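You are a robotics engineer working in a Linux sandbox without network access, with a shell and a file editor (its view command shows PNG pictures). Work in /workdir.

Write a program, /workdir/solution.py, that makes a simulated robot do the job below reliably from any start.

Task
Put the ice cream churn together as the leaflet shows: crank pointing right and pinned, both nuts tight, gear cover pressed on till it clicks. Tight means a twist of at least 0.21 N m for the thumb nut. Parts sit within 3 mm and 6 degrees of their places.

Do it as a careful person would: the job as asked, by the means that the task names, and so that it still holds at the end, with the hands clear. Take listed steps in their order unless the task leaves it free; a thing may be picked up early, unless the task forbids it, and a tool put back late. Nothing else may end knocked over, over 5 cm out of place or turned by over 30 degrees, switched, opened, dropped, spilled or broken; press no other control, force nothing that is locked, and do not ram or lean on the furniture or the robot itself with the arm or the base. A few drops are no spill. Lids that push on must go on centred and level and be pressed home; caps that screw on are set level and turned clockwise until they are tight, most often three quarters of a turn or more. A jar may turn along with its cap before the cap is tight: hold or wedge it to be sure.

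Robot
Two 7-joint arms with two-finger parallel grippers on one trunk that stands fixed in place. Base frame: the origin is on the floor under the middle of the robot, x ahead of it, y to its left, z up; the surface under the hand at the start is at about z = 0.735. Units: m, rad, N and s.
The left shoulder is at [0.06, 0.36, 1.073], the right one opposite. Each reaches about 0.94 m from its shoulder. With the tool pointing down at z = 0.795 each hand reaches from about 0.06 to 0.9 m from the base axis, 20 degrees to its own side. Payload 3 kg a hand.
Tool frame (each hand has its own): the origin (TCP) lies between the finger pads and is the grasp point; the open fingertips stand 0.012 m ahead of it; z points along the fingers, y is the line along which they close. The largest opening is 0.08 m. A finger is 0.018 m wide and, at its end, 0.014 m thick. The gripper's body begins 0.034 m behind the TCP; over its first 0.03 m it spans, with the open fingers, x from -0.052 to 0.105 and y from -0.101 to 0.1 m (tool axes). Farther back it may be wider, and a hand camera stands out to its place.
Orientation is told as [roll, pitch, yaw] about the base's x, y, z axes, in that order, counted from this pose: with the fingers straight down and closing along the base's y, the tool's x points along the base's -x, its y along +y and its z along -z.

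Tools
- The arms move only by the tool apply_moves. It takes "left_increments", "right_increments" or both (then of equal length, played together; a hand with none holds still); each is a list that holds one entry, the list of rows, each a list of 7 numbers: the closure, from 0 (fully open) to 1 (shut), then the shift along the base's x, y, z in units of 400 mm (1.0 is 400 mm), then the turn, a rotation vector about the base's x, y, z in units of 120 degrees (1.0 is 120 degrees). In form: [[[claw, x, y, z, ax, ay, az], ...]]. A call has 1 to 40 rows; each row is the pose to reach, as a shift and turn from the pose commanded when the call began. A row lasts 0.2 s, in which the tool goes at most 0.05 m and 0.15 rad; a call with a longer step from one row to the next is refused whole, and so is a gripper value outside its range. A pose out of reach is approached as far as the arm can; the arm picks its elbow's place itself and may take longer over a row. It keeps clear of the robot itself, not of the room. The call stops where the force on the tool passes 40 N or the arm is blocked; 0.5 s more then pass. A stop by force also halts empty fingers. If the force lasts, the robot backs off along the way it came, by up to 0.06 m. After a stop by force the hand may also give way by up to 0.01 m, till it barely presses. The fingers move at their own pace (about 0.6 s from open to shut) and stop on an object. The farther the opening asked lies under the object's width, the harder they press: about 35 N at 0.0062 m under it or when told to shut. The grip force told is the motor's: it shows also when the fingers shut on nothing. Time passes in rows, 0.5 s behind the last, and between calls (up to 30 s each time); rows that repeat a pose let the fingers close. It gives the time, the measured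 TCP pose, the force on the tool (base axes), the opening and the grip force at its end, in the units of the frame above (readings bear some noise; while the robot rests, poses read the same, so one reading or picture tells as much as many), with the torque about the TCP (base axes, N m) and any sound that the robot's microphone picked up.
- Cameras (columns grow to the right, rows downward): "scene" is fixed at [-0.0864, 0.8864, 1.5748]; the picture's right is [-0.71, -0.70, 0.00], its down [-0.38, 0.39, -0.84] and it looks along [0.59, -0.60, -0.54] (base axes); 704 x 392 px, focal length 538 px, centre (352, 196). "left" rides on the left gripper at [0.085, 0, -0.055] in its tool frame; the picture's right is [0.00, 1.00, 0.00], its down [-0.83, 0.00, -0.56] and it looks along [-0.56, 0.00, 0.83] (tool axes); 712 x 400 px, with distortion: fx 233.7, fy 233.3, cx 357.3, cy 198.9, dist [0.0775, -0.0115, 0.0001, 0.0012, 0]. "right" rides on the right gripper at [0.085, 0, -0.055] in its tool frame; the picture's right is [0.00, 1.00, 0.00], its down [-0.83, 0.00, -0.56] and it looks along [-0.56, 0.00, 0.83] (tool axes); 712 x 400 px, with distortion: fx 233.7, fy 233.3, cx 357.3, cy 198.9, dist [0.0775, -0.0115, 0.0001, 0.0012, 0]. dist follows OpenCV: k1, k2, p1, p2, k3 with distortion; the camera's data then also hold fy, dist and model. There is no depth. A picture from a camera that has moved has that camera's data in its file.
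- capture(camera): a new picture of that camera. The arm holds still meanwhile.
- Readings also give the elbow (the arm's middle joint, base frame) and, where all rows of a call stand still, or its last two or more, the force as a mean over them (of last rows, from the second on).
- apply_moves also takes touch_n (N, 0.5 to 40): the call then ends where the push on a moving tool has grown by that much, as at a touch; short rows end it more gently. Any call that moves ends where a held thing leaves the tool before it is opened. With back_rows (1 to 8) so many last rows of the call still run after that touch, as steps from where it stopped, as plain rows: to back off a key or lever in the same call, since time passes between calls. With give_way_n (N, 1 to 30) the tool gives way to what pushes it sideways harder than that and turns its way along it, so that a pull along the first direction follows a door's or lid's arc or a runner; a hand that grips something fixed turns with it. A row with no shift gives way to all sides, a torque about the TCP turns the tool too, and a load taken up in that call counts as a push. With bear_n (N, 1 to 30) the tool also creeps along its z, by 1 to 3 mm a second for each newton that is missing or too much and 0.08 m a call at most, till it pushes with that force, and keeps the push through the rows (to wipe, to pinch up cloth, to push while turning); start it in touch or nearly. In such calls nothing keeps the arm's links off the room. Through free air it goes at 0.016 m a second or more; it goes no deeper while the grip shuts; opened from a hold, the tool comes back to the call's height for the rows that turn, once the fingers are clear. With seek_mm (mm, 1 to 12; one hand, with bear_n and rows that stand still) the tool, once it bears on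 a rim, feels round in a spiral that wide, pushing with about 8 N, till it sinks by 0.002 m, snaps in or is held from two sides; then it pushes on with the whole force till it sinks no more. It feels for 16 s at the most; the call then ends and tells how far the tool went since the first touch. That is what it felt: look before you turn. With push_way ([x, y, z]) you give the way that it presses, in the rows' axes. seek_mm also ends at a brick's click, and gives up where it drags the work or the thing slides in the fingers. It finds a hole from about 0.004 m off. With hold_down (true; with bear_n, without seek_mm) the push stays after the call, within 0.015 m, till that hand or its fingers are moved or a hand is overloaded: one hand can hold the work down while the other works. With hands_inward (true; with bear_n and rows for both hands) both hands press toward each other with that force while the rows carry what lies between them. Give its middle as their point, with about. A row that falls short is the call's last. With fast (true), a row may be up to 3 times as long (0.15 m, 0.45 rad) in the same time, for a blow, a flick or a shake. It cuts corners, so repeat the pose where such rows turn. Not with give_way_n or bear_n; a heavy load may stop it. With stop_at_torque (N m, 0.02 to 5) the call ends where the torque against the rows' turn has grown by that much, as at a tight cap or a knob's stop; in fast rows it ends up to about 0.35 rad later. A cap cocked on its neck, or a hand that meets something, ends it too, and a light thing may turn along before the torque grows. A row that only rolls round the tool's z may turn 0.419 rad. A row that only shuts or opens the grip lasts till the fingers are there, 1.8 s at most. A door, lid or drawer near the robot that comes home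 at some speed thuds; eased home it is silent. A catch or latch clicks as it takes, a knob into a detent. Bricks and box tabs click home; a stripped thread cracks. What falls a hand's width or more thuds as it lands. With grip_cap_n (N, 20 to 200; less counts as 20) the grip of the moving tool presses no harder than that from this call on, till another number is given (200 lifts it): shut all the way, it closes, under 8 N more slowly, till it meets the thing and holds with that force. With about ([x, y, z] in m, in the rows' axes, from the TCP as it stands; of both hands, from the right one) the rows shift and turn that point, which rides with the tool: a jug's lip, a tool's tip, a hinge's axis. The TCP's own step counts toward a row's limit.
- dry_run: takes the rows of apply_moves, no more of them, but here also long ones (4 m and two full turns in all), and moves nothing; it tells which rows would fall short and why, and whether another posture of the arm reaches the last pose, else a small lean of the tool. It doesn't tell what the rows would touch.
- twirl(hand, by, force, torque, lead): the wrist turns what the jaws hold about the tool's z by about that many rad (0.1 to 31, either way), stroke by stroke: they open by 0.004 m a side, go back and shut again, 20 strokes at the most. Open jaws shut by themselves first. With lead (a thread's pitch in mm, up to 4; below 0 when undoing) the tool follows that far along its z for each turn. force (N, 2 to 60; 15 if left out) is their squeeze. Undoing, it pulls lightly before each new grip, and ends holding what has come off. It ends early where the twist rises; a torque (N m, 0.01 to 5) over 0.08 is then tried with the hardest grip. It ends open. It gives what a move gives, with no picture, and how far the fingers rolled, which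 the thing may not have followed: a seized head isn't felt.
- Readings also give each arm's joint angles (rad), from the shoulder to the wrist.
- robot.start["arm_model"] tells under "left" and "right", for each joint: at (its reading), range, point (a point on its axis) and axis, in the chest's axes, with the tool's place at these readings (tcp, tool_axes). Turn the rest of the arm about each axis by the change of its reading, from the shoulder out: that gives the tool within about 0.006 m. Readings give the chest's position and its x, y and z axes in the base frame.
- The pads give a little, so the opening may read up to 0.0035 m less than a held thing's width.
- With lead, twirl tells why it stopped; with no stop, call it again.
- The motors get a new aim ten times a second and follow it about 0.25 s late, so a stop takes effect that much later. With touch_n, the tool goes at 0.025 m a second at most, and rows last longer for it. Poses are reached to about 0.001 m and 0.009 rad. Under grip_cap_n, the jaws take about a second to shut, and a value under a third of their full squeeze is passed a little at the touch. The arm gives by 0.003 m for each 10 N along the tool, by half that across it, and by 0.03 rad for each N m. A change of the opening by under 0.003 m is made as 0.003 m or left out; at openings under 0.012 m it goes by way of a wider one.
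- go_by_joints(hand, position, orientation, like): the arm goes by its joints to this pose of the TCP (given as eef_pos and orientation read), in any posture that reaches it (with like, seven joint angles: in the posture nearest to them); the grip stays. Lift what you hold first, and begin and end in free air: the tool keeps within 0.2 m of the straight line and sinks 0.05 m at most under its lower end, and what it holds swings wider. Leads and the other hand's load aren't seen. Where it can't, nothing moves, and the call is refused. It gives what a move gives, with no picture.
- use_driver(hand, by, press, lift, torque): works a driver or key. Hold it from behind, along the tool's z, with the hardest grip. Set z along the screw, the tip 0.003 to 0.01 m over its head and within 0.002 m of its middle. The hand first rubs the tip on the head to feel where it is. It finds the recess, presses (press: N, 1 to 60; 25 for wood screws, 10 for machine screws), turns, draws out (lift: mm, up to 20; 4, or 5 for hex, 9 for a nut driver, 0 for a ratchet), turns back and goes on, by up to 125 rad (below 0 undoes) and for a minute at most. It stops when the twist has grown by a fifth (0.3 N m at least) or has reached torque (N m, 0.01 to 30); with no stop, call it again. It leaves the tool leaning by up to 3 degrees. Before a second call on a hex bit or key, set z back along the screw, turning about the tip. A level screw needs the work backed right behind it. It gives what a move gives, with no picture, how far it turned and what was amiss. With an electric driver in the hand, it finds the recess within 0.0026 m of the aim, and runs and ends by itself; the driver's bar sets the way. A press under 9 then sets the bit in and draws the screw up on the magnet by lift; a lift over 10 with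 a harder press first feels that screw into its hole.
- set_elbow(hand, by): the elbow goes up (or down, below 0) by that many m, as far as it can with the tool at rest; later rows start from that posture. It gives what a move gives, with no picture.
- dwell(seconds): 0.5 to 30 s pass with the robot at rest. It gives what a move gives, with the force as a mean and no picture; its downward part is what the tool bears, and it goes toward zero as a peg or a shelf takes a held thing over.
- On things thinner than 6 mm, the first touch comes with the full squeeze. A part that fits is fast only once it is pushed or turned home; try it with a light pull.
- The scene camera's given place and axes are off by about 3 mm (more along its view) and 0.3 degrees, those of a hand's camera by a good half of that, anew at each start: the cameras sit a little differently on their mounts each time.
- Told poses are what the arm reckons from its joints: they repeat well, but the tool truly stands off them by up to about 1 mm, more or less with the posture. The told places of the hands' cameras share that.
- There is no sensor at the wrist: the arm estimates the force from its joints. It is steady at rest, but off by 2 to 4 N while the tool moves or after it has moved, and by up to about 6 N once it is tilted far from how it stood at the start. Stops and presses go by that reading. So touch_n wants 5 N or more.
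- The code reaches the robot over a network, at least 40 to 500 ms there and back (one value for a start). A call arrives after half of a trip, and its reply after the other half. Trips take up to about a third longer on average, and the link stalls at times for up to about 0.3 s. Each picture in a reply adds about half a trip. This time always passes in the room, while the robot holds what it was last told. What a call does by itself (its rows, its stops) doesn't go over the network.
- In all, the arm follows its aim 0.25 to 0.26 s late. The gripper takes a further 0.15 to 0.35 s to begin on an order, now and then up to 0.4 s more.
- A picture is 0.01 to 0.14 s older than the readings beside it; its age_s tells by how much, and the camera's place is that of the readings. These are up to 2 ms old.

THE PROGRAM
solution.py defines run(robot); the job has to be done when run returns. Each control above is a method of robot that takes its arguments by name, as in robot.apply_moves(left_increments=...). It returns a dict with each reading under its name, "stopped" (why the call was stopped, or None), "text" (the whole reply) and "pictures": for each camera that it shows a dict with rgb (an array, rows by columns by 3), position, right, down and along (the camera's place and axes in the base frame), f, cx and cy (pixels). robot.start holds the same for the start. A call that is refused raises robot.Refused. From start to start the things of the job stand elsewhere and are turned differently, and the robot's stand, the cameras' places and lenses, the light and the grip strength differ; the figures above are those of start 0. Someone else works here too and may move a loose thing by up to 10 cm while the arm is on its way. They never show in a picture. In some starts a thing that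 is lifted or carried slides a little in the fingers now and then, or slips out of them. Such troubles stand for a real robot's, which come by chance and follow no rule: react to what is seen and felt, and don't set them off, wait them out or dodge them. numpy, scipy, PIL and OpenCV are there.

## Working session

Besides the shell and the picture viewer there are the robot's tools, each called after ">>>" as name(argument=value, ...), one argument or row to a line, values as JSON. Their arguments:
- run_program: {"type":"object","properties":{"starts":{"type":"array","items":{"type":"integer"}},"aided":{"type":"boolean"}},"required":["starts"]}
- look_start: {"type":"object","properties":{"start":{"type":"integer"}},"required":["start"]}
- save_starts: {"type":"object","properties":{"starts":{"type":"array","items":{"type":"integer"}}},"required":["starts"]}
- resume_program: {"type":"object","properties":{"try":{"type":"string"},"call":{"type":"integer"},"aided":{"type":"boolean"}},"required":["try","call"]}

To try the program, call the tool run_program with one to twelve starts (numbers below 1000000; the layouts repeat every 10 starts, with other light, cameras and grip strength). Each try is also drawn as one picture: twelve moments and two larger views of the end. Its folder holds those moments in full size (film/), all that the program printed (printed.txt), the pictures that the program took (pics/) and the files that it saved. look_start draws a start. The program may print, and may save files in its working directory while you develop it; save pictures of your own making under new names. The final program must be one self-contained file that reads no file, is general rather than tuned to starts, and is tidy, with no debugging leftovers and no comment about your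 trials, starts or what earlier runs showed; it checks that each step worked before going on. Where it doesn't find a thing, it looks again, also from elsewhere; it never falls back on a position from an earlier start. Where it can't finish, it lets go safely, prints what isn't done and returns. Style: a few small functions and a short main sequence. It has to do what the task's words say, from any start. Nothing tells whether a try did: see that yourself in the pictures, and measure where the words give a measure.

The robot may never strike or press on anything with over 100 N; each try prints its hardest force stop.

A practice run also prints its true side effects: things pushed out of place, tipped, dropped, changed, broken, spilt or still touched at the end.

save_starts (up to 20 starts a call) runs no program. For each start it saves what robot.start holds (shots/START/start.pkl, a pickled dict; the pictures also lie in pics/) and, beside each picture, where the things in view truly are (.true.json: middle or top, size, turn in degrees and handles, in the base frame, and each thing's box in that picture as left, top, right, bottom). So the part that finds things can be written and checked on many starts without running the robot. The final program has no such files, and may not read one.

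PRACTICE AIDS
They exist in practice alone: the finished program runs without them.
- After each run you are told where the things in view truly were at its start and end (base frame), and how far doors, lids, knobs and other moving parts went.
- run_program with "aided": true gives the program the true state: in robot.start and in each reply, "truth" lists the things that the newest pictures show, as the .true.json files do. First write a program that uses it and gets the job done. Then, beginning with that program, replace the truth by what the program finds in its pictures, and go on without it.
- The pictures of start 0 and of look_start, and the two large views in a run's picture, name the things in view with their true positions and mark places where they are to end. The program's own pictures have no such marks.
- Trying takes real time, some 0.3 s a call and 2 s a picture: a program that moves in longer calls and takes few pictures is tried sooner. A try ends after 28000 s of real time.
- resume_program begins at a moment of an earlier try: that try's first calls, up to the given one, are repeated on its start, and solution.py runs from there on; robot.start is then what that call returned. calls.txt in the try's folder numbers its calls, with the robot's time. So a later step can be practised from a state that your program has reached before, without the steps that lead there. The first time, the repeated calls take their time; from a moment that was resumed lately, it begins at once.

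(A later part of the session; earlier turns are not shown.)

```bash
cd /workdir; ls; wc -l src/*.py; ls dev; ls runs | tail -20
```

```text
dev
pics
runs
shots
solution.py
src
start0
states
  187 src/a_geom.py
  240 src/b_see.py
  157 src/c_parts.py
  152 src/d_arm.py
  174 src/e_plan.py
  124 src/f_bench.py
  349 src/g_job.py
 1383 total
aid.py
base0.py
base1.py
bundle.py
c1.py
cal.py
camtools.py
drop.py
ed.py
exp.py
f1.py
h1.py
h2.py
h3.py
ls.py
lv.py
mc.py
mcl.py
mk.sh
mont.py
p1.py
p2.py
res.sh
shapes0.py
shots.py
slips.py
st.py
sum.py
sv.py
t1.py
t2.py
t3.py
t4.py
t5.py
t6.py
t7.py
t8.py
tail.sh
tr.py
vt.py
x1.py
025_start3
025_start5
026_start4
027_start4
028_start4
029_start4
030_start4
031_start4
032_start4
033_start1
033_start3
033_start5
034_start5
035_start5
036_start5
037_start5
038_start18
038_start6
038_start7
038_start9
```

```bash
cd /workdir; cat src/a_geom.py src/c_parts.py
```

```text
"""Puts the ice cream churn together in the order of its leaflet. Units: mm, degrees and N."""
from contextlib import suppress
from dataclasses import dataclass
from functools import cache, cached_property
from itertools import product
from operator import itemgetter

import cv2
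import numpy as np
from scipy.ndimage import gaussian_filter1d
from scipy.spatial import cKDTree
from scipy.spatial.transform import Rotation

TABLE, NEAR, FAR, RIGHT, LEFT = 735.0, 515, 1100, -500, 640  # the table's height, and the part of it that is searched
UP = np.array([0.0, 0.0, 1.0])


# ---------------------------------------------------------------- geometry

def pose(x=0.0, y=0.0, z=0.0, yaw=0.0, pitch=0.0, roll=0.0):
    T = np.eye(4)
    T[:3, :3] = Rotation.from_euler('xyz', [roll, pitch, yaw], degrees=True).as_matrix()
    T[:3, 3] = x, y, z
    return T


def inv(T):
    return np.linalg.inv(T)


def moved(T, points):
    return np.asarray(points, float) @ T[:3, :3].T + T[:3, 3]


def unit(v):
    return v / (np.linalg.norm(v, axis=-1, keepdims=True) + 1e-12)


def wrap(angle, period=360):
    return (angle + period / 2) % period - period / 2


def yaw_of(T):
    return np.degrees(np.arctan2(-T[..., 0, 1], T[..., 1, 1]))


def apart(A, B):
    """The distance and the angle between two poses."""
    return np.linalg.norm(A[:3, 3] - B[:3, 3]), np.degrees(Rotation.from_matrix(A[:3, :3].T @ B[:3, :3]).magnitude())


def line(a, b, step):
    """Points on a segment, each with its direction."""
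    a, b = np.array(a, float), np.array(b, float)
    n = max(1, round(np.linalg.norm(b - a) / step))
    return np.c_[a + np.outer((np.arange(n) + 0.5) / n, b - a), np.tile(unit(b - a), (n, 1))]


class Box:
    def __init__(self, colour, x, y, z, at=pose()):
        self.colour, self.at = colour, at
        self.low, self.high = np.array([x, y, z], float).T

    def distance(self, p):
        return np.maximum(self.low - p, p - self.high).max(axis=-1)

    def edges(self, step, eye):
        corners = [np.where([i & 1, i & 2, i & 4], self.high, self.low) for i in range(8)]
        return [line(corners[i], corners[i | bit], step) for i in range(8) for bit in (1, 2, 4) if not i & bit]


class Tube:
    """A tube round z, or its sector within `arc` degrees of x. Two outer radii make it a cone."""

    def __init__(self, colour, inner, outer, z, at=pose(), arc=180):
        self.colour, self.at, self.arc, self.z = colour, at, np.radians(arc), z
        self.inner, self.outer = inner, np.ones(2) * outer
        self.slope = (self.outer[1] - self.outer[0]) / (z[1] - z[0])
        r = self.outer.max()
        self.low, self.high = np.array([-r, -r, z[0]]), np.array([r, r, z[1]])

    def distance(self, p):
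        r, up = np.hypot(p[..., 0], p[..., 1]), p[..., 2] - self.z[0]
        d = np.maximum((r - self.outer[0] - self.slope * up) / np.hypot(1, self.slope),
                       np.maximum(-up, p[..., 2] - self.z[1]))
        if self.inner:
            d = np.maximum(d, self.inner - r)
        if self.arc < np.pi:
            d = np.maximum(d, np.abs(p[..., 1]) * np.cos(self.arc) - p[..., 0] * np.sin(self.arc))
        return d

    def edges(self, step, eye):
        def at(r, a, z):
            return np.stack([r * np.cos(a), r * np.sin(a), z + 0 * a], -1)
        found, ends = [], [-self.arc, self.arc] if self.arc < np.pi else []
        for radii in [self.outer, [self.inner] * 2] if self.inner else [self.outer]:
            n = max(12, round(2 * self.arc * max(radii) / step))
            a = self.arc * (2 * (np.arange(n) + 0.5) / n - 1)
            found += [np.c_[at(r, a, z), at(1, a + np.pi / 2, 0)] for r, z in zip(radii, self.z)]
            found += [line(at(radii[0], a, self.z[0]), at(radii[1], a, self.z[1]), step) for a in ends]
        found += [line(at(self.inner, a, z), at(r, a, z), step) for a in ends for r, z in zip(self.outer, self.z)]
        grazing = (self.outer[0] + self.slope * (eye[2] - self.z[0])) / (np.hypot(eye[0], eye[1]) + 1e-9)
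        for side in (-1, 1) if abs(grazing) < 1 else ():
            a = np.arctan2(eye[1], eye[0]) + side * np.arccos(grazing)
            if np.cos(a) >= np.cos(self.arc):
                outline = line(at(self.outer[0], a, self.z[0]), at(self.outer[1], a, self.z[1]), step)
                found.append(outline * [1, 1, 1, 2, 2, 2])
        return found


class Shape:
    """A union of solids, less those without a colour."""

    def __init__(self, *solids):
        self.solids = [s for s in solids if s.colour]
        self.holes = [s for s in solids if not s.colour]
        corners = np.vstack([moved(s.at, [np.where([i & 1, i & 2, i & 4], s.high, s.low) for i in range(8)])
                             for s in self.solids])
        self.low, self.high = corners.min(axis=0), corners.max(axis=0)
        self.size = np.linalg.norm(self.high - self.low)
        self.step = np.clip(self.size / 70, 1.2, 3.0)

    @staticmethod
    def distances(solids, p):
        return [s.distance((p - s.at[:3, 3]) @ s.at[:3, :3]) for s in solids]

    def distance(self, p):
        d = np.min(self.distances(self.solids, p), axis=0)
        return np.maximum(d, -np.min(self.distances(self.holes, p), axis=0)) if self.holes else d

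    def colours(self, p):
        return np.array([s.colour for s in self.solids])[np.argmin(self.distances(self.solids, p), axis=0)]

    def edges(self, eye):
        """Points and directions of the creases, and of the outlines as seen from `eye`."""
        points, ways = [], []
        for s in self.solids + self.holes:
            e = np.vstack(s.edges(self.step, moved(inv(s.at), eye)))
            points.append(moved(s.at, e[:, :3]))
            ways.append(e[:, 3:] @ s.at[:3, :3].T)
        points, ways = np.vstack(points), np.vstack(ways)
        outline, ways = np.linalg.norm(ways, axis=1) > 1.5, unit(ways)
        u = unit(np.cross(ways, [0.31, 0.17, 0.93]))
        a = np.arange(16)[:, None, None] * np.pi / 8
        filled = (self.distance(points + 0.6 * (u * np.cos(a) + np.cross(ways, u) * np.sin(a))) < 0).sum(axis=0)
        keep = (filled > 1) & (filled < 15) & (outline | (np.abs(filled - 8) > 1))
        return points[keep], ways[keep]

    def hides(self, points, eye):
        way, t = unit(eye - points), np.full(len(points), 0.7)
        hidden, live = np.zeros(len(points), bool), np.arange(len(points))
        end = np.linalg.norm(eye - points, axis=1)
        for _ in range(45):
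            d = self.distance(points[live] + way[live] * t[live, None])
            hidden[live] = d < -0.15
            t[live] += np.maximum(d, 0.8)
            live = live[~hidden[live] & (t[live] < end[live])]
            if not len(live):
                break
        return hidden

    @cache
    def skin(self, step, margin=0.0):
        """Points on the surface, or `margin` off it, and their normals."""
        axes = [np.arange(a - margin - step / 3, b + margin + step, step) for a, b in zip(self.low, self.high)]
        p = np.stack(np.meshgrid(*axes), -1).reshape(-1, 3)
        p = p[np.abs(self.distance(p) - margin) < 0.7 * step]
        for _ in range(3):
            normal = unit(np.stack([self.distance(p + e) - self.distance(p - e) for e in 0.05 * np.eye(3)], -1))
            p = p - normal * (self.distance(p) - margin)[:, None]
        keep = np.abs(self.distance(p) - margin) < 0.1
        return p[keep], normal[keep]

    @cached_property
    def cloud(self):
        return self.skin(max(1.5, self.size / 200))[0]

    @cached_property
    def middle(self):
        return (self.cloud.min(axis=0) + self.cloud.max(axis=0)) / 2

    def resting(self, pitch, roll):
        """Its pose when it is tipped by these angles and lies on the origin."""
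        tip = pose(pitch=pitch, roll=roll)
        points = moved(tip, self.cloud)
        low, high = points.min(axis=0), points.max(axis=0)
        return pose(*-(low + high)[:2] / 2, -low[2]) @ tip


# ---------------------------------------------------------------- parts
# A part's axes are those of the finished churn: x away from the robot, y to the left.

TUB = Shape(
    Tube('wood', 78.2, 85.7, (0, 117)), Tube('wood', 0, 78.3, (0, 14)), Tube('mirror', 41.6, 44.3, (0, 26)),
    *[Box('mirror', (45.4, 79), (-1.5, 1.5), (0, 83), pose(yaw=a)) for a in (61, 119, -61, -119)],
    *[Box('red', (-25.7, 25.7), (81.3, 109), (120, 128), pose(yaw=a)) for a in (0, 180)],
    *[Tube('mirror', 0, 4, (127.9, 148.3), pose(y=y)) for y in (-97, 97)])
CAN = Shape(Tube('mirror', 37, 37.7, (0, 98)), Tube('steel', 35.6, 37.1, (0, 98)), Tube('steel', 0, 35.7, (0, 3)))
DASHER = Shape(
    Tube('mirror', 0, 4.8, (0, 111)), Box('mirror', (-3.5, 3.5), (-3.5, 3.5), (110.9, 126)),
    *[Box('cream', (-33.5, 33.5), (-2.2, 2.2), z, pose(yaw=a)) for a in (0, 90) for z in ((0, 8), (36, 43), (68, 75))],
    *[Box('cream', (26, 33.5), (-2.2, 2.2), (0, 75), pose(yaw=a)) for a in (0, 90, 180, 270)])
LID = Shape(Tube('white', 5.9, 41.5, (0, 10.7)), Tube('white', 5.9, 12.9, (10.6, 22)))
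PACK = Shape(Tube('blue', 47.6, 74, (0, 90.5), pose(-61), arc=55), Tube('white', 0, 11.3, (90.4, 109.5)))
FRAME = Shape(
    Box('red', (-16, 16), (-84.1, 84.1), (0, 8)), Box('red', (-69, 46.5), (-10.6, 10.6), (0, 19)),
    *[Box('red', (-26, 26), (84, 110.8), (0, 8), pose(yaw=a)) for a in (0, 180)],
    Tube('red', 0, 22.8, (0, 20.5)), Tube(None, 0, 18.8, (8, 20.6)),
    Box('steel', (-106, -68.9), (-6, 6), (7, 19)), Tube(None, 0, 2.7, (6.9, 19.1), pose(-96.3)),
    *[Tube(None, 0, r, (-0.1, 8.1), pose(y=y)) for y, r in ((97, 4.5), (-97, 4.5), (0, 5.8))])
NUT = Shape(Tube('brass', 4.5, 13, (5, 18)), Tube('brass', 4.5, 8, (0, 5.1)))
GEAR = Shape(
    Tube('brass', 0, 15, (0, 7.7)), Tube('brass', 0, 9, (7.6, 26)), Box(None, (-3.9, 3.9), (-3.9, 3.9), (-0.1, 26.1)),
    *[Box('brass', (-17.5, 17.5), (-1, 1), (0, 7.7), pose(yaw=22.5 * i + 3)) for i in range(8)])
COVER = Shape(Tube('black', 0, 19, (0, 4.1)), Tube('black', 0, 22.6, (4, 23)), Tube('black', 0, (22.6, 21.2), (23, 24.5)))
CRANK = Shape(
    Tube('red', 0, 12.4, (-16, 0), pose(pitch=90)), Box(None, (-16.1, 0.1), (-6.5, 6.5), (-6.5, 6.5)),
    Box('red', (-12.5, -4.5), (-70, -10), (-6.5, 6.5)),
    *[Tube('brown', 0, r, x, pose(y=-70, pitch=90))
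      for r, x in ((12, (-60, -25)), ((12, 8.6), (-25, -14.5)), (8.6, (-14.5, -2)))])
PIN = Shape(Tube('mirror', 0, (0.8, 2), (0, 4.5)), Tube('mirror', 0, 2, (4.4, 20.4)), Tube('brass', 0, 7, (20.3, 35.8)))
HOLDER = Shape(Tube('brown', 0, 17, (0, 4)), Tube('brown', 0, 10.8, (3.9, 19.6)))
LEAFLET = Shape(Box('paper', (0, 2), (-210, 210), (0, 297), pose(pitch=27)))
HAND = Shape(
    Box('hand', (-22, 22), (-102, 102), (34, 110)), Box('hand', (-32, 32), (-102, 102), (55, 110)),
    Box('hand', (-112, -72), (-16, 16), (44, 86)), Box('hand', (-85, -20), (-10, 10), (65, 100)),
    Box('hand', (30, 54), (-18, 18), (44, 83)), Tube('hand', 0, 48, (110, 200)), Box('hand', (-40, 40), (-90, 90), (110, 170)))


@cache
def fingers(opening):
    return Shape(*[Box('hand', (-wide, wide), (opening / 2, opening / 2 + thick), z, pose(yaw=a)) for a in (0, 180)
                   for wide, thick, z in ((9.5, 14, (-12, 0)), (11, 17, (0, 12)), (11, 23, (12, 24)), (11, 29, (24, 40)))])


class PadOutlines:
    """The edges of the open pads that stand out best in the hand's camera."""
    low, high = np.zeros(3), np.ones(3)
    corners = np.array([[-6.05, 43.26, -11.94], [-7.21, 50.39, -11.09], [-9.46, 49.04, 4.66], [8.91, 48.39, 5.28],
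                        [10.13, 43.12, 4.5]])

    def edges(self, eye):
        e = np.vstack([line(0.9 * a + 0.1 * b, 0.1 * a + 0.9 * b, 0.7)
                       for c in (self.corners, self.corners * [1, -1, 1]) for a, b in zip(c, c[1:])])
        return e[:, :3], e[:, 3:]

    def hides(self, points, eye):
        return np.zeros(len(points), bool)


UPRIGHT, SIDE, OVER = (0, 0), (90, 0), (180, 0)  # ways to lie on the table, as pitch and roll


@dataclass(eq=False)
class Part:
    name: str
    shape: Shape
    period: int = 360         # the turn after which it is the same again; 0 for round parts
    parent: 'Part' = None     # what it goes onto
    seat: np.ndarray = None   # where it comes to rest there
    entry: tuple = ()         # the shift from that place to where it stands free
    catch: float = 0          # once it is this near to its seat, nothing can hold it up
    pinches: tuple = ()       # where it can be held: a pose with y from pad to pad, the width there, and a cost
    rests: tuple = (UPRIGHT,)  # the ways in which it can lie
    sway: tuple = ()          # one of these ways, and a tilt from which it drops into it
    sag: float = 0            # the roll at which it hangs on its seat
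    base: object = None       # the part or the arm that carries it
    local: np.ndarray = None  # its pose there, or in the room
    figure: Figure = None     # how it lies on the table
    lost: bool = True
    tumbled: bool = False     # whether it may lie in another way than it did

    @property
    def pose(self):
        return self.base.pose @ self.local if self.base else self.local

    @pose.setter
    def pose(self, T):
        self.local = inv(self.base.pose) @ T if self.base else T

    @property
    def body(self):
        return self.shape, self.pose

    @property
    def middle(self):
        return moved(self.pose, self.shape.middle)

    @property
    def mounted(self):
        return isinstance(self.base, Part)

    def target(self, off=0.0):
        """Its seat in the room, or a pose so far out along the way to it."""
        return self.parent.pose @ self.seat @ pose(*off * unit(np.array(self.entry)))

    def short(self):
        """How far it still is from its seat along that way."""
        return (inv(self.target()) @ self.pose)[:3, 3] @ unit(np.array(self.entry))

    def hand_to(self, base):
        T, self.base = self.pose, base
        self.pose = T

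    def lose(self):
        self.hand_to(None)
        self.lost = self.tumbled = True

    def settle(self):
        """Takes the part to rest on its seat, but for the play that it has there."""
        off = pose() if self.lost else inv(self.target()) @ self.pose
        self.base, self.lost = self.parent, False
        self.local = self.seat @ pose(*off[:2, 3], 0, wrap(yaw_of(off), self.period) if self.period else 0, 0, self.sag)

    def turns(self):
        return np.array([pose(yaw=a) for a in range(0, 360, self.period or 15)])


def across(z, width, yaws=(0,), cost=0.0, x=0.0, y=0.0):
    return [(pose(x, y, z, yaw), width, cost) for yaw in yaws]


def churn():
    """The parts in the order of the leaflet."""
    any_way, all_round = (UPRIGHT, SIDE, OVER), range(0, 180, 15)
    tub = Part('tub', TUB, 180)
    can = Part('can', CAN, 0, tub, pose(z=14), (0, 0, 104), 8, across(85, 76) + across(50, 76, cost=2), (UPRIGHT, SIDE))
    dasher = Part('dasher', DASHER, 90, can, pose(z=4), (0, 0, 96), 20,
                  across(117, 9) + across(99, 10, all_round[1:6], 2), (UPRIGHT, (-45, 90)))
    lid = Part('lid', LID, 0, can, pose(z=91), (0, 0, 41), 4.5, across(16, 26))
    packs = [Part('pack', PACK, 360, tub, pose(yaw=a) @ pose(61, 0, 14), (0, 0, 104), 9, across(101, 22.5, all_round),
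                  (UPRIGHT, SIDE, (-90, 0))) for a in (0, 180)]
    frame = Part('frame', FRAME, 360, tub, pose(z=128), (0, 0, 21), 6,
                 across(11, 21, x=-37) + across(11, 21, cost=2, x=-58) + across(13, 12, cost=8, x=-82))
    nuts = [Part('nut', NUT, 0, frame, pose(0, y, 15.5), (0, 0, 6), 3, across(12, 27) + across(8, 27, cost=2),
                 (*any_way, (45, 0)), (SIDE, 18)) for y in (97, -97)]
    gear = Part('gear', GEAR, 90, frame, pose(z=8), (0, 0, 13), 5,
                across(18.5, 17.5, all_round[:6]) + across(4, 35, cost=4), (UPRIGHT, (115, 0), OVER), (UPRIGHT, 43))
    cover = Part('cover', COVER, 0, frame, pose(z=16.5), (0, 0, 18), 7, across(15, 45) + across(10, 45, cost=2),
                 any_way, (SIDE, 12))
    crank = Part('crank', CRANK, 360, frame, pose(-70, 0, 13), (-39, 0, 0), 4,
                 across(0, 9, [90], 0, -8.5, -27) + across(0, 24, [0], 2, -50, -70), any_way, sag=4)
    pin = Part('pin', PIN, 0, frame, pose(-96.3, 0, -0.5), (0, 0, 21), 10, across(28.5, 14), (SIDE, OVER), (SIDE, 24))
    return [tub, can, dasher, lid, *packs, frame, *nuts, gear, cover, crank, pin]
```

```bash
cd /workdir; cat src/b_see.py src/d_arm.py
```

```text
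# ---------------------------------------------------------------- pictures

# Red over green, blue over green and green, as logarithms and relative to the table; then their spreads.
COLOURS = {
    'table': ((0.00, 0.00, -0.15), (0.04, 0.04, 0.6)), 'paper': ((0.19, 0.14, 0.2), (0.05, 0.05, 0.3)),
    'cream': ((0.14, 0.10, -0.1), (0.05, 0.05, 0.5)), 'white': ((0.15, 0.19, 0.1), (0.05, 0.05, 0.4)),
    'steel': ((0.14, 0.17, -0.5), (0.06, 0.06, 0.6)), 'black': ((0.16, 0.19, -0.95), (0.06, 0.06, 0.42)),
    'red': ((1.05, 0.10, -0.8), (0.25, 0.12, 0.8)), 'brown': ((0.45, -0.05, -0.7), (0.12, 0.10, 0.6)),
    'wood': ((0.50, -0.32, -0.7), (0.13, 0.17, 0.7)), 'brass': ((0.30, -0.42, -0.2), (0.10, 0.25, 0.6)),
    'blue': ((-0.40, 0.43, -0.3), (0.12, 0.09, 0.7))}


def tints(rgb):
    red, green, blue = np.moveaxis(np.log(rgb + 8), -1, 0)
    return np.stack([red - green, blue - green, green], -1)


class View:
    """A picture with its camera's pose; `fix` corrects the camera's seat on the hand, `green` is the table's tint."""

    def __init__(self, picture, fix=pose(), green=0, screens=()):
        self.image, self.green = picture['rgb'].astype(np.float32), green
        u, _, vt = np.linalg.svd(np.array([picture['right'], picture['down'], picture['along']]).T)
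        told = pose(*1000 * np.array(picture['position']))
        told[:3, :3] = u @ vt
        self.pose, self.screens = told @ fix, list(screens)
        self.eye = self.pose[:3, 3]
        self.focal = np.array([picture['f'], picture.get('fy', picture['f'])])
        self.centre = np.array([picture['cx'], picture['cy']]) - 0.5
        self.dist = picture.get('dist', np.zeros(5))

    def project(self, points):
        q = (points - self.eye) @ self.pose[:3, :3]
        x, y = (np.clip(q[..., i] / np.maximum(q[..., 2], 1), -1.7, 1.7) for i in (0, 1))
        k1, k2, p1, p2, k3 = self.dist
        r2 = x * x + y * y
        gain = 1 + r2 * (k1 + r2 * (k2 + r2 * k3))
        return self.centre + self.focal * np.stack([x * gain + 2 * p1 * x * y + p2 * (r2 + 2 * x * x),
                                                    y * gain + 2 * p2 * x * y + p1 * (r2 + 2 * y * y)], -1)

    def inside(self, uv, margin=4):
        return ((uv > margin) & (uv < np.array(self.image.shape[1::-1]) - 1 - margin)).all(axis=-1)

    def sees(self, points, things):
        """Which of the points are in the picture, and behind none of the (shape, pose) pairs."""
        seen = self.inside(self.project(points))
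        for shape, T in [*self.screens, *things]:
            eye, p = moved(inv(T), self.eye), moved(inv(T), points)
            middle, way = (shape.low + shape.high) / 2, unit(p - eye)
            near = np.linalg.norm(np.cross(middle - eye, way), axis=1) < np.linalg.norm(shape.high - middle)
            if (seen & near).any():
                seen[seen & near] = ~shape.hides(p[seen & near], eye)
        return seen

    def pixels(self, points):
        """Rows and columns; what is outside the picture lands on its border."""
        uv = self.project(points).round().astype(int)
        return uv[..., 1].clip(0, self.image.shape[0] - 1), uv[..., 0].clip(0, self.image.shape[1] - 1)

    @cached_property
    def likeness(self):
        """For each of the colours, how like it each pixel is, from 0 to 1."""
        seen = tints(cv2.GaussianBlur(self.image, (0, 0), 0.7)) - self.green
        misfit = np.array([(((seen - mean) / spread) ** 2).sum(axis=-1) for mean, spread in COLOURS.values()])
        misfit /= 2.8 ** (self.image > 249).sum(axis=-1)  # glare hides the colour
        likeness = np.exp(0.5 * (misfit.min(axis=0).clip(0, 10) - misfit))
        likeness[1] = cv2.morphologyEx(likeness[1], cv2.MORPH_CLOSE, np.ones((41, 41)))  # paper, with what is printed on it
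        return likeness

    def open_pixels(self, things):
        """The pixels that show none of the (shape, pose) pairs."""
        covered = np.ones(self.image.shape[:2], np.uint8)
        covered[1:-1, 1:-1] = 0
        for shape, T in [*self.screens, *things]:
            for solid in shape.solids:
                rim = moved(T @ solid.at, np.vstack(solid.edges(8, UP))[:, :3])
                if ((rim - self.eye) @ self.pose[:3, 2] > 30).any():
                    cv2.fillConvexPoly(covered, cv2.convexHull(self.project(rim).round().astype(np.int32)), 1)
        return cv2.dilate(covered, np.ones((5, 5))) == 0

    def steps(self, uv, normal, reach):
        """The clearest steps of colour along each normal: their offsets in pixels and weights from 0 to 1."""
        s = np.arange(-reach - 2, reach + 2.1, 0.5)
        along = normal[:, None, ::-1] * [1, -1]
        grids = [(uv[:, None] + s[:, None] * normal[:, None] + t * along).astype(np.float32) for t in (-1.2, 0, 1.2)]
        colour = sum(cv2.remap(self.image, g, None, cv2.INTER_LINEAR, borderMode=cv2.BORDER_REPLICATE) for g in grids) / 3
        slope = 2 * np.linalg.norm(gaussian_filter1d(colour, 1.2, axis=1, order=1), axis=2)
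        a, b, c = slope[:, :-2], slope[:, 1:-1], slope[:, 2:]
        contrast = b / (colour[:, 1:-1].mean(axis=2) + 40)
        weight = np.where((b > a) & (b >= c), contrast ** 2 / (contrast ** 2 + 0.06 ** 2), 0)
        offset = s[1:-1] + 0.25 * (a - c) / np.minimum(a - 2 * b + c, -1e-6)
        best = np.argsort(-weight, axis=1)[:, :2 + reach // 2]
        return np.take_along_axis(offset, best, 1).clip(-99, 99), np.take_along_axis(weight, best, 1)


def nudge(change, frame):
    """The motion that shifts along and turns about the axes of `frame`."""
    step = pose(*change[:3])
    step[:3, :3] = Rotation.from_rotvec(change[3:], degrees=True).as_matrix()
    return frame @ step @ inv(frame)


def measure(view, points, ways, frame, reach):
    """Steps near the projected edges, and how a nudge would move each edge along its normal."""
    uv = view.project(points)
    along = view.project(points + 0.1 * ways) - uv
    normal = unit(along)[:, ::-1] * [1, -1]
    slopes = [((view.project(moved(nudge(e, frame), points)) - uv) * normal).sum(axis=1) / 0.01
              for e in 0.01 * np.eye(6)]
    return (*view.steps(uv, normal, reach), np.stack(slopes, 1))


def match(offset, weight, shift, sigma):
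    """For each edge point, the fit of the step that suits a shift best, and its offset."""
    fits = weight * np.exp(-0.5 * ((offset - shift[..., None]) / sigma) ** 2)
    best = fits.argmax(axis=-1)[..., None]
    return np.take_along_axis(fits, best, -1)[..., 0], np.take_along_axis(offset + 0 * fits, best, -1)[..., 0]


def visible_edges(view, things, others, centre, within):
    """The things' edge points within a distance of `centre` that the view shows, and their directions."""
    points, ways = [], []
    for shape, T in things:
        p, w = shape.edges(moved(inv(T), view.eye))
        points.append(moved(T, p))
        ways.append(w @ T[:3, :3].T)
    points, ways = np.vstack(points), np.vstack(ways)
    keep = np.linalg.norm(points - centre, axis=1) < within
    keep &= np.linalg.norm(np.cross(ways, unit(points - view.eye)), axis=1) > 0.25
    keep[keep] = view.sees(points[keep], [*things, *others])
    return points[keep], ways[keep]


def fit(things, views, frame, spread, others=(), within=999):
    """Fits the edges of (shape, pose) pairs to the views, within `spread` along and about the axes of `frame`.

    Returns the motion that does so, and the share of the edges that the pictures then bear out.
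    """
    spread, total, motion, quality = np.array(spread, float), np.zeros(6), pose(), 0.0
    for wide in (True, False):
        placed, found = [(shape, motion @ T) for shape, T in things], []
        for view in views:
            points, ways = visible_edges(view, placed, others, frame[:3, 3], within)
            if len(points) > 5:
                found.append(measure(view, points, ways, frame, 16 if wide else 4))
        if not found:
            return motion, 0.0
        offset, weight, slopes = (np.concatenate(x) for x in zip(*found))
        slopes, starts = slopes * spread, [np.zeros(6)]
        if wide:
            tries = np.random.default_rng(0).normal(size=(1200, 6)) * np.linspace(0, 1.3, 1200)[:, None]
            few = slice(None, None, 1 + len(offset) // 250)
            scores = match(offset[few], weight[few], tries @ slopes[few].T, 1.6)[0].sum(axis=1)
            starts = tries[np.argsort(-scores)[:8]] * (spread > 0)
        quality = -1
        for start in starts:
            for sigma in (2, 2, 1.5, 1.5, 1.2, 1, 1, 0.8, 0.8, 0.8) if wide else (1,) * 3 + (0.8,) * 8:
                fits, target = match(offset, weight, slopes @ start, sigma)
                start = np.linalg.solve(slopes.T * fits @ slopes + 4 * np.eye(6), slopes.T * fits @ target - 4 * total)
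            if fits.mean() > quality:
                quality, change = fits.mean(), start
        motion, total = nudge(change * spread, frame) @ motion, total + change
    return motion, quality


def spin(yaws):
    return Rotation.from_rotvec(yaws[:, None] * UP, degrees=True)


@cache
class Figure:
    """A shape as it lies on the table, tipped by two angles: points on it, and a ring of points round it."""
    ways = np.array([pose(yaw=a, pitch=b)[:3, 2] for b in (8, 22, 36, 50, 65) for a in range(0, 360, 30)])

    def __init__(self, shape, period, pitch, roll):
        rng, tip = np.random.default_rng(0), pose(pitch=pitch, roll=roll)
        skin, normals = shape.skin(max(1.5, shape.size / 200))
        self.period, self.rest = period if pitch % 180 == 0 else 360, shape.resting(pitch, roll)
        points, normals, names = moved(self.rest, skin), moved(tip, normals), shape.colours(skin)
        self.radius = np.ptp(points[:, :2], axis=0).max() / 2

        ring = rng.uniform(points.min(axis=0) - 9, points.max(axis=0) + 9, (20000, 3)) * [1, 1, 0]
        footprint = cKDTree(points[:, :2])
        gap, nearest = footprint.query(ring[:, :2], distance_upper_bound=9)
        keep = np.flatnonzero(np.abs(gap - 4 - self.radius / 60) < 1.2)[:60]
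        self.ring, self.outward = ring[keep], unit((ring[keep] - points[nearest[keep]]) * [1, 1, 0])
        beside = [points[i, 2] for i in footprint.query_ball_point(self.ring[:, :2], gap[keep] + 3)]
        self.ring[:, 2], self.rise = [z.min() for z in beside], np.outer([np.ptp(z) for z in beside], UP)

        telling = np.where(names == 'mirror', normals[:, 2] > 0.6, normals[:, 2] > -0.9)
        colours = np.array([list(COLOURS).index(name.replace('mirror', 'steel')) for name in names])
        odds = telling * (1 + 2 * normals[:, 2].clip(0)) / np.sqrt(np.bincount(colours, telling)[colours] + 1)
        pick = rng.choice(len(points), 200, p=odds / odds.sum())
        self.points, self.colours, self.main = points[pick], colours[pick], np.bincount(colours, telling).argmax()
        shown = np.array([(normals[pick] @ way).clip(0) * ~shape.hides(skin[pick], 1e3 * way @ tip[:3, :3]) for way in self.ways])
        shown /= 1 + 2 * normals[pick, 2].clip(0)
        self.shares = shown / (shown.sum(axis=1, keepdims=True) + 0.02 * shown.sum(axis=1).max())

    def at(self, place):
        return pose(*place[:2], TABLE, place[2]) @ self.rest

    def place(self, T):
        T = T @ inv(self.rest)
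        return np.array([*T[:2, 3], yaw_of(T)])

    def score(self, places, views, masks):
        """For rows of x, y and yaw: how well the open pixels suit the figure (1 at best), and how many views of it they make."""
        turns, origins = spin(places[:, 2]), np.c_[places[:, :2], np.full(len(places), TABLE)]
        points, ring = (origins[:, None] + p @ turns.inv().as_matrix() for p in (self.points, self.ring))
        sums = np.zeros((4, len(places)))
        for view, mask in zip(views, masks):
            eye = turns.inv().apply(view.eye - origins)
            behind = ((eye[:, None] - self.ring) * self.outward).sum(axis=-1, keepdims=True) < 0
            on, off = view.pixels(points), view.pixels(ring + behind * self.rise)
            shown = self.shares[((eye - self.points.mean(axis=0)) @ self.ways.T).argmax(axis=1)] * mask[on]
            clear = mask[off] / len(self.ring)
            terms = shown * view.likeness[(self.colours, *on)], shown, clear * (view.likeness[0][off] - view.likeness[self.main][off]), clear
            sums += np.array([t.sum(axis=1) for t in terms]) * (400 / np.linalg.norm(eye, axis=1).clip(400)) ** 2
        alike, shown, bare, clear = sums
        return alike / (shown + 0.2) + 0.5 * (bare / (clear + 0.2) - 1), shown

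    def search(self, views, masks, low, high):
        """The likeliest places between two rows of x, y and yaw, the best first."""
        rng, points = np.random.default_rng(0), self.points[self.colours == self.main]
        spots = np.mgrid[low[0]:high[0]:4, low[1]:high[1]:4, 0:1].reshape(3, -1).T + (TABLE + points[:, 2].mean()) * UP
        seen = [(mask[view.pixels(spots)], view.likeness[self.main][view.pixels(spots)]) for view, mask in zip(views, masks)]
        odds = (sum(shown * alike for shown, alike in seen) / sum((shown for shown, _ in seen), 0.5)) ** 3 + 1e-9
        yaws = rng.uniform(low[2], high[2], 3000)
        tries = rng.choice(spots, 3000, p=odds / odds.sum()) - spin(yaws).apply(rng.choice(points, 3000))
        tries, scale = np.c_[tries[:, :2], yaws], np.array([self.radius, self.radius, 57])
        for wobble in (0.25, 0.18, 0.12, 0.08, 0.05, 0.03, 0):
            tries = tries.clip(low, high)
            tries, best = tries[np.argsort(-self.score(tries, views, masks)[0])], []
            while len(tries) and len(best) < 8 + 100 * wobble:
                best.append(tries[0])
                tries = tries[np.linalg.norm(wrap(tries - tries[0], np.array([1e4, 1e4, self.period or 1])) / scale, axis=1) > 0.5]
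            tries = np.vstack([best, *(best + wobble * scale * rng.normal(size=(24, len(best), 3)))])
        return np.array(best)


# ---------------------------------------------------------------- arms

CAMERA = pose(-85, 0, 55, 90, 0, 145.77)  # where it is meant to sit on the hand
GIVE = np.array([0.2, 0.2, 0.65])         # how far the tool stays behind the arm's aim, for each N on it


def above(H, height):
    """The pose from which the hand comes down to this one with no sideways sweep of its fingers."""
    return pose(*height * unit(UP - H[2, 1] * H[:3, 1])) @ H


class Setback(Exception):
    """A step went wrong and may be tried again."""


class Arm:
    """One arm. A hand's pose has its origin at the TCP, z up the fingers and the camera toward -x."""

    def __init__(self, robot, side):
        self.robot, self.side, self.sign = robot, side, 1 if side == 'left' else -1
        self.shoulder, self.home = np.array([60, 360 * self.sign, 1073]), pose(470, 400 * self.sign, 1060)
        self.opening, self.bias, self.heard = 80, np.zeros(3), False
        self.read(robot.start)
        self.calibrate(robot.start['pictures'][side])

    def read(self, reply):
        position, angles, width, self.joints, self.force = (np.array(reply[f'{self.side}_{name}']) for name in (
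            'eef_pos', 'orientation', 'gripper_width', 'joint angles', 'ft_force'))
        self.pose = pose(*1000 * position + self.bias, *np.degrees(angles[::-1]))
        self.reply, self.width, self.wrist = reply, 1000 * width, np.degrees(self.joints[6])
        self.heard |= 'heard' in reply

    def locate(self, picture):
        """Takes the hand's pose from that of its camera; in free air the arm's aim is there too."""
        H = View(picture).pose @ inv(CAMERA)
        self.bias += H[:3, 3] - self.pose[:3, 3]
        self.pose = self.aim = H

    def calibrate(self, picture):
        """Finds how the camera truly sits from the outlines of the open finger pads, and how it shows the table."""
        self.locate(picture)
        view, H = View(picture), self.pose
        guesses = [H @ pose(d, 0, -d) @ inv(H) for d in (0, 3, -3)]
        fits = [(g, *fit([(PadOutlines(), g @ H)], [view], H, (1.5, 1.5, 1.5, 0, 0, 0))) for g in guesses]
        guess, motion, _ = max(fits, key=lambda f: f[2])
        self.fix = inv(view.pose) @ inv(motion @ guess) @ view.pose
        table = np.array(list(product(range(540, 900, 6), range(-400, 500, 6), [TABLE])))
        pixels = view.image[view.pixels(table[view.inside(view.project(table))])]
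        self.green = np.median(tints(pixels), axis=0) - [0, 0, 0.05]

    def look(self):
        picture = self.robot.capture(camera=self.side)['pictures'][self.side]
        self.locate(picture)
        return View(picture, self.fix, self.green, [(fingers(round(self.width) - 2), self.pose @ pose(z=-1))])

    # -------- reach

    def bearing(self, H):
        away = H[..., :2, 3] - self.shoulder[:2]
        return np.degrees(np.arctan2(away[..., 1], away[..., 0]))

    def slack(self, H):
        """How much farther the arm could stretch at these poses."""
        x, y, z = np.einsum('...ji,...j->i...', H[..., :3, :3], self.shoulder - H[..., :3, 3])
        return 719 - np.hypot(z - 207, np.hypot(x, y) - 88)

    def strain(self, H):
        """What it costs to stand at these poses: little in the middle of the arm's ranges, infinite beyond them."""
        turn, slack = wrap(yaw_of(H) - self.bearing(H) + 45 * self.sign), self.slack(H)
        lean, roll = np.degrees([np.arccos(H[..., 2, 2].clip(-1, 1)), np.arcsin(np.abs(H[..., 2, 1]).clip(0, 1))])
        across = -self.sign * (H[..., 1, 3] + 207 * H[..., 1, 2])  # how far the wrist is on the other arm's side
        beyond = (slack < 7) | (np.abs(turn) > 150 - lean / 2) | (lean > 51) | (roll > 35) | (across > 170)
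        cost = np.abs(turn - 45 * self.sign) / 120 + (30 - slack).clip(0) / 12 + (lean + roll) / 32 + across.clip(0) / 100
        return np.where(beyond, np.inf, cost)

    def drawn_in(self, H):
        while self.slack(H) < 2:
            H = pose(*unit(self.shoulder - H[:3, 3])) @ H
        return H

    # -------- moving

    def numbers(self, H, wrist):
        """x, y, z, yaw, pitch and roll; the yaw is counted so that the last joint is within half a turn of `wrist`."""
        roll, pitch, yaw = Rotation.from_matrix(H[:3, :3]).as_euler('xyz', degrees=True)
        middle = self.bearing(H) + wrist * self.sign
        return np.array([*H[:3, 3], middle + wrap(yaw - middle), pitch, roll])

    def path(self, goal, step=35):
        start = self.numbers(self.aim, self.wrist)
        end = self.numbers(goal, self.wrist if apart(self.aim, goal)[1] < 10 else -45)
        count = int(max(np.linalg.norm(end[:3] - start[:3]) / step, np.linalg.norm(end[3:] - start[3:]) / 7)) + 1
        return [pose(*n) for n in np.linspace(start, end, count + 1)[1:]]

    def row(self, H):
        turn = Rotation.from_matrix(H[:3, :3] @ self.aim[:3, :3].T).as_rotvec(degrees=True)
        return np.r_[1 - self.opening / 80, (H[:3, 3] - self.aim[:3, 3]) / 400, turn / 120].tolist()

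    def play(self, path, **options):
        """Runs one call along the poses; tells why it ended early, if it did."""
        try:
            self.read(self.robot.apply_moves(**{self.side + '_increments': [[self.row(H) for H in path]]}, **options))
        except self.robot.Refused as refusal:
            raise Setback(refusal) from None
        stop = self.reply['stopped'] or next((key for key in self.reply if 'out of reach' in key), None)
        self.aim = self.pose if stop else path[-1]
        return stop

    def move(self, goal, step=35, **options):
        """Goes straight to the pose, or as nearly as the arm reaches, by `step` mm a row."""
        path = [self.drawn_in(H) for H in self.path(goal, step)]
        turn = sum(apart(A, B)[1] for A, B in zip(path, path[1:]))
        for piece in np.array_split(path, int(max(len(path) / 39, turn / 140)) + 1):
            stop = self.play(piece, **options)
            if stop:
                return stop

    def go(self, goal, step, **options):
        stop = self.move(goal, step, **options)
        if stop:
            raise Setback(stop)

    def rise(self, height, step):
        self.go(pose(z=height) @ self.aim, step)

    def lower(self, goal):
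        """Comes down the last bit by feel; it may touch just short of the pose."""
        if self.move(goal, 4, touch_n=8) and apart(self.pose, goal)[0] > 3.5:
            raise Setback('the hand has met something')

    def bear(self, way, force, **options):
        """Pushes that way with a force, and keeps it up."""
        if not self.play([self.aim] * 10, bear_n=force, push_way=way.tolist(), **options):
            self.aim = pose(*way * np.clip(-self.force @ way, 0, force) * GIVE) @ self.pose

    def untwist(self):
        """Takes the arm's usual posture, at its home."""
        with suppress(self.robot.Refused):
            self.read(self.robot.go_by_joints(hand=self.side, position=(self.home[:3, 3] / 1000).tolist(),
                                              orientation=[0, 0, 0], like=[0, -0.4, 0, 2.4, 0, 1.1, 0]))
        self.aim = self.pose

    def twirl(self, **options):
        self.read(self.robot.twirl(hand=self.side, **options))
        self.aim, self.opening = self.pose, min(80, self.width)
        return self.reply['stopped'] or ''

    def set_jaws(self, opening):
        self.opening = min(80, opening)
        self.play([self.aim])
```

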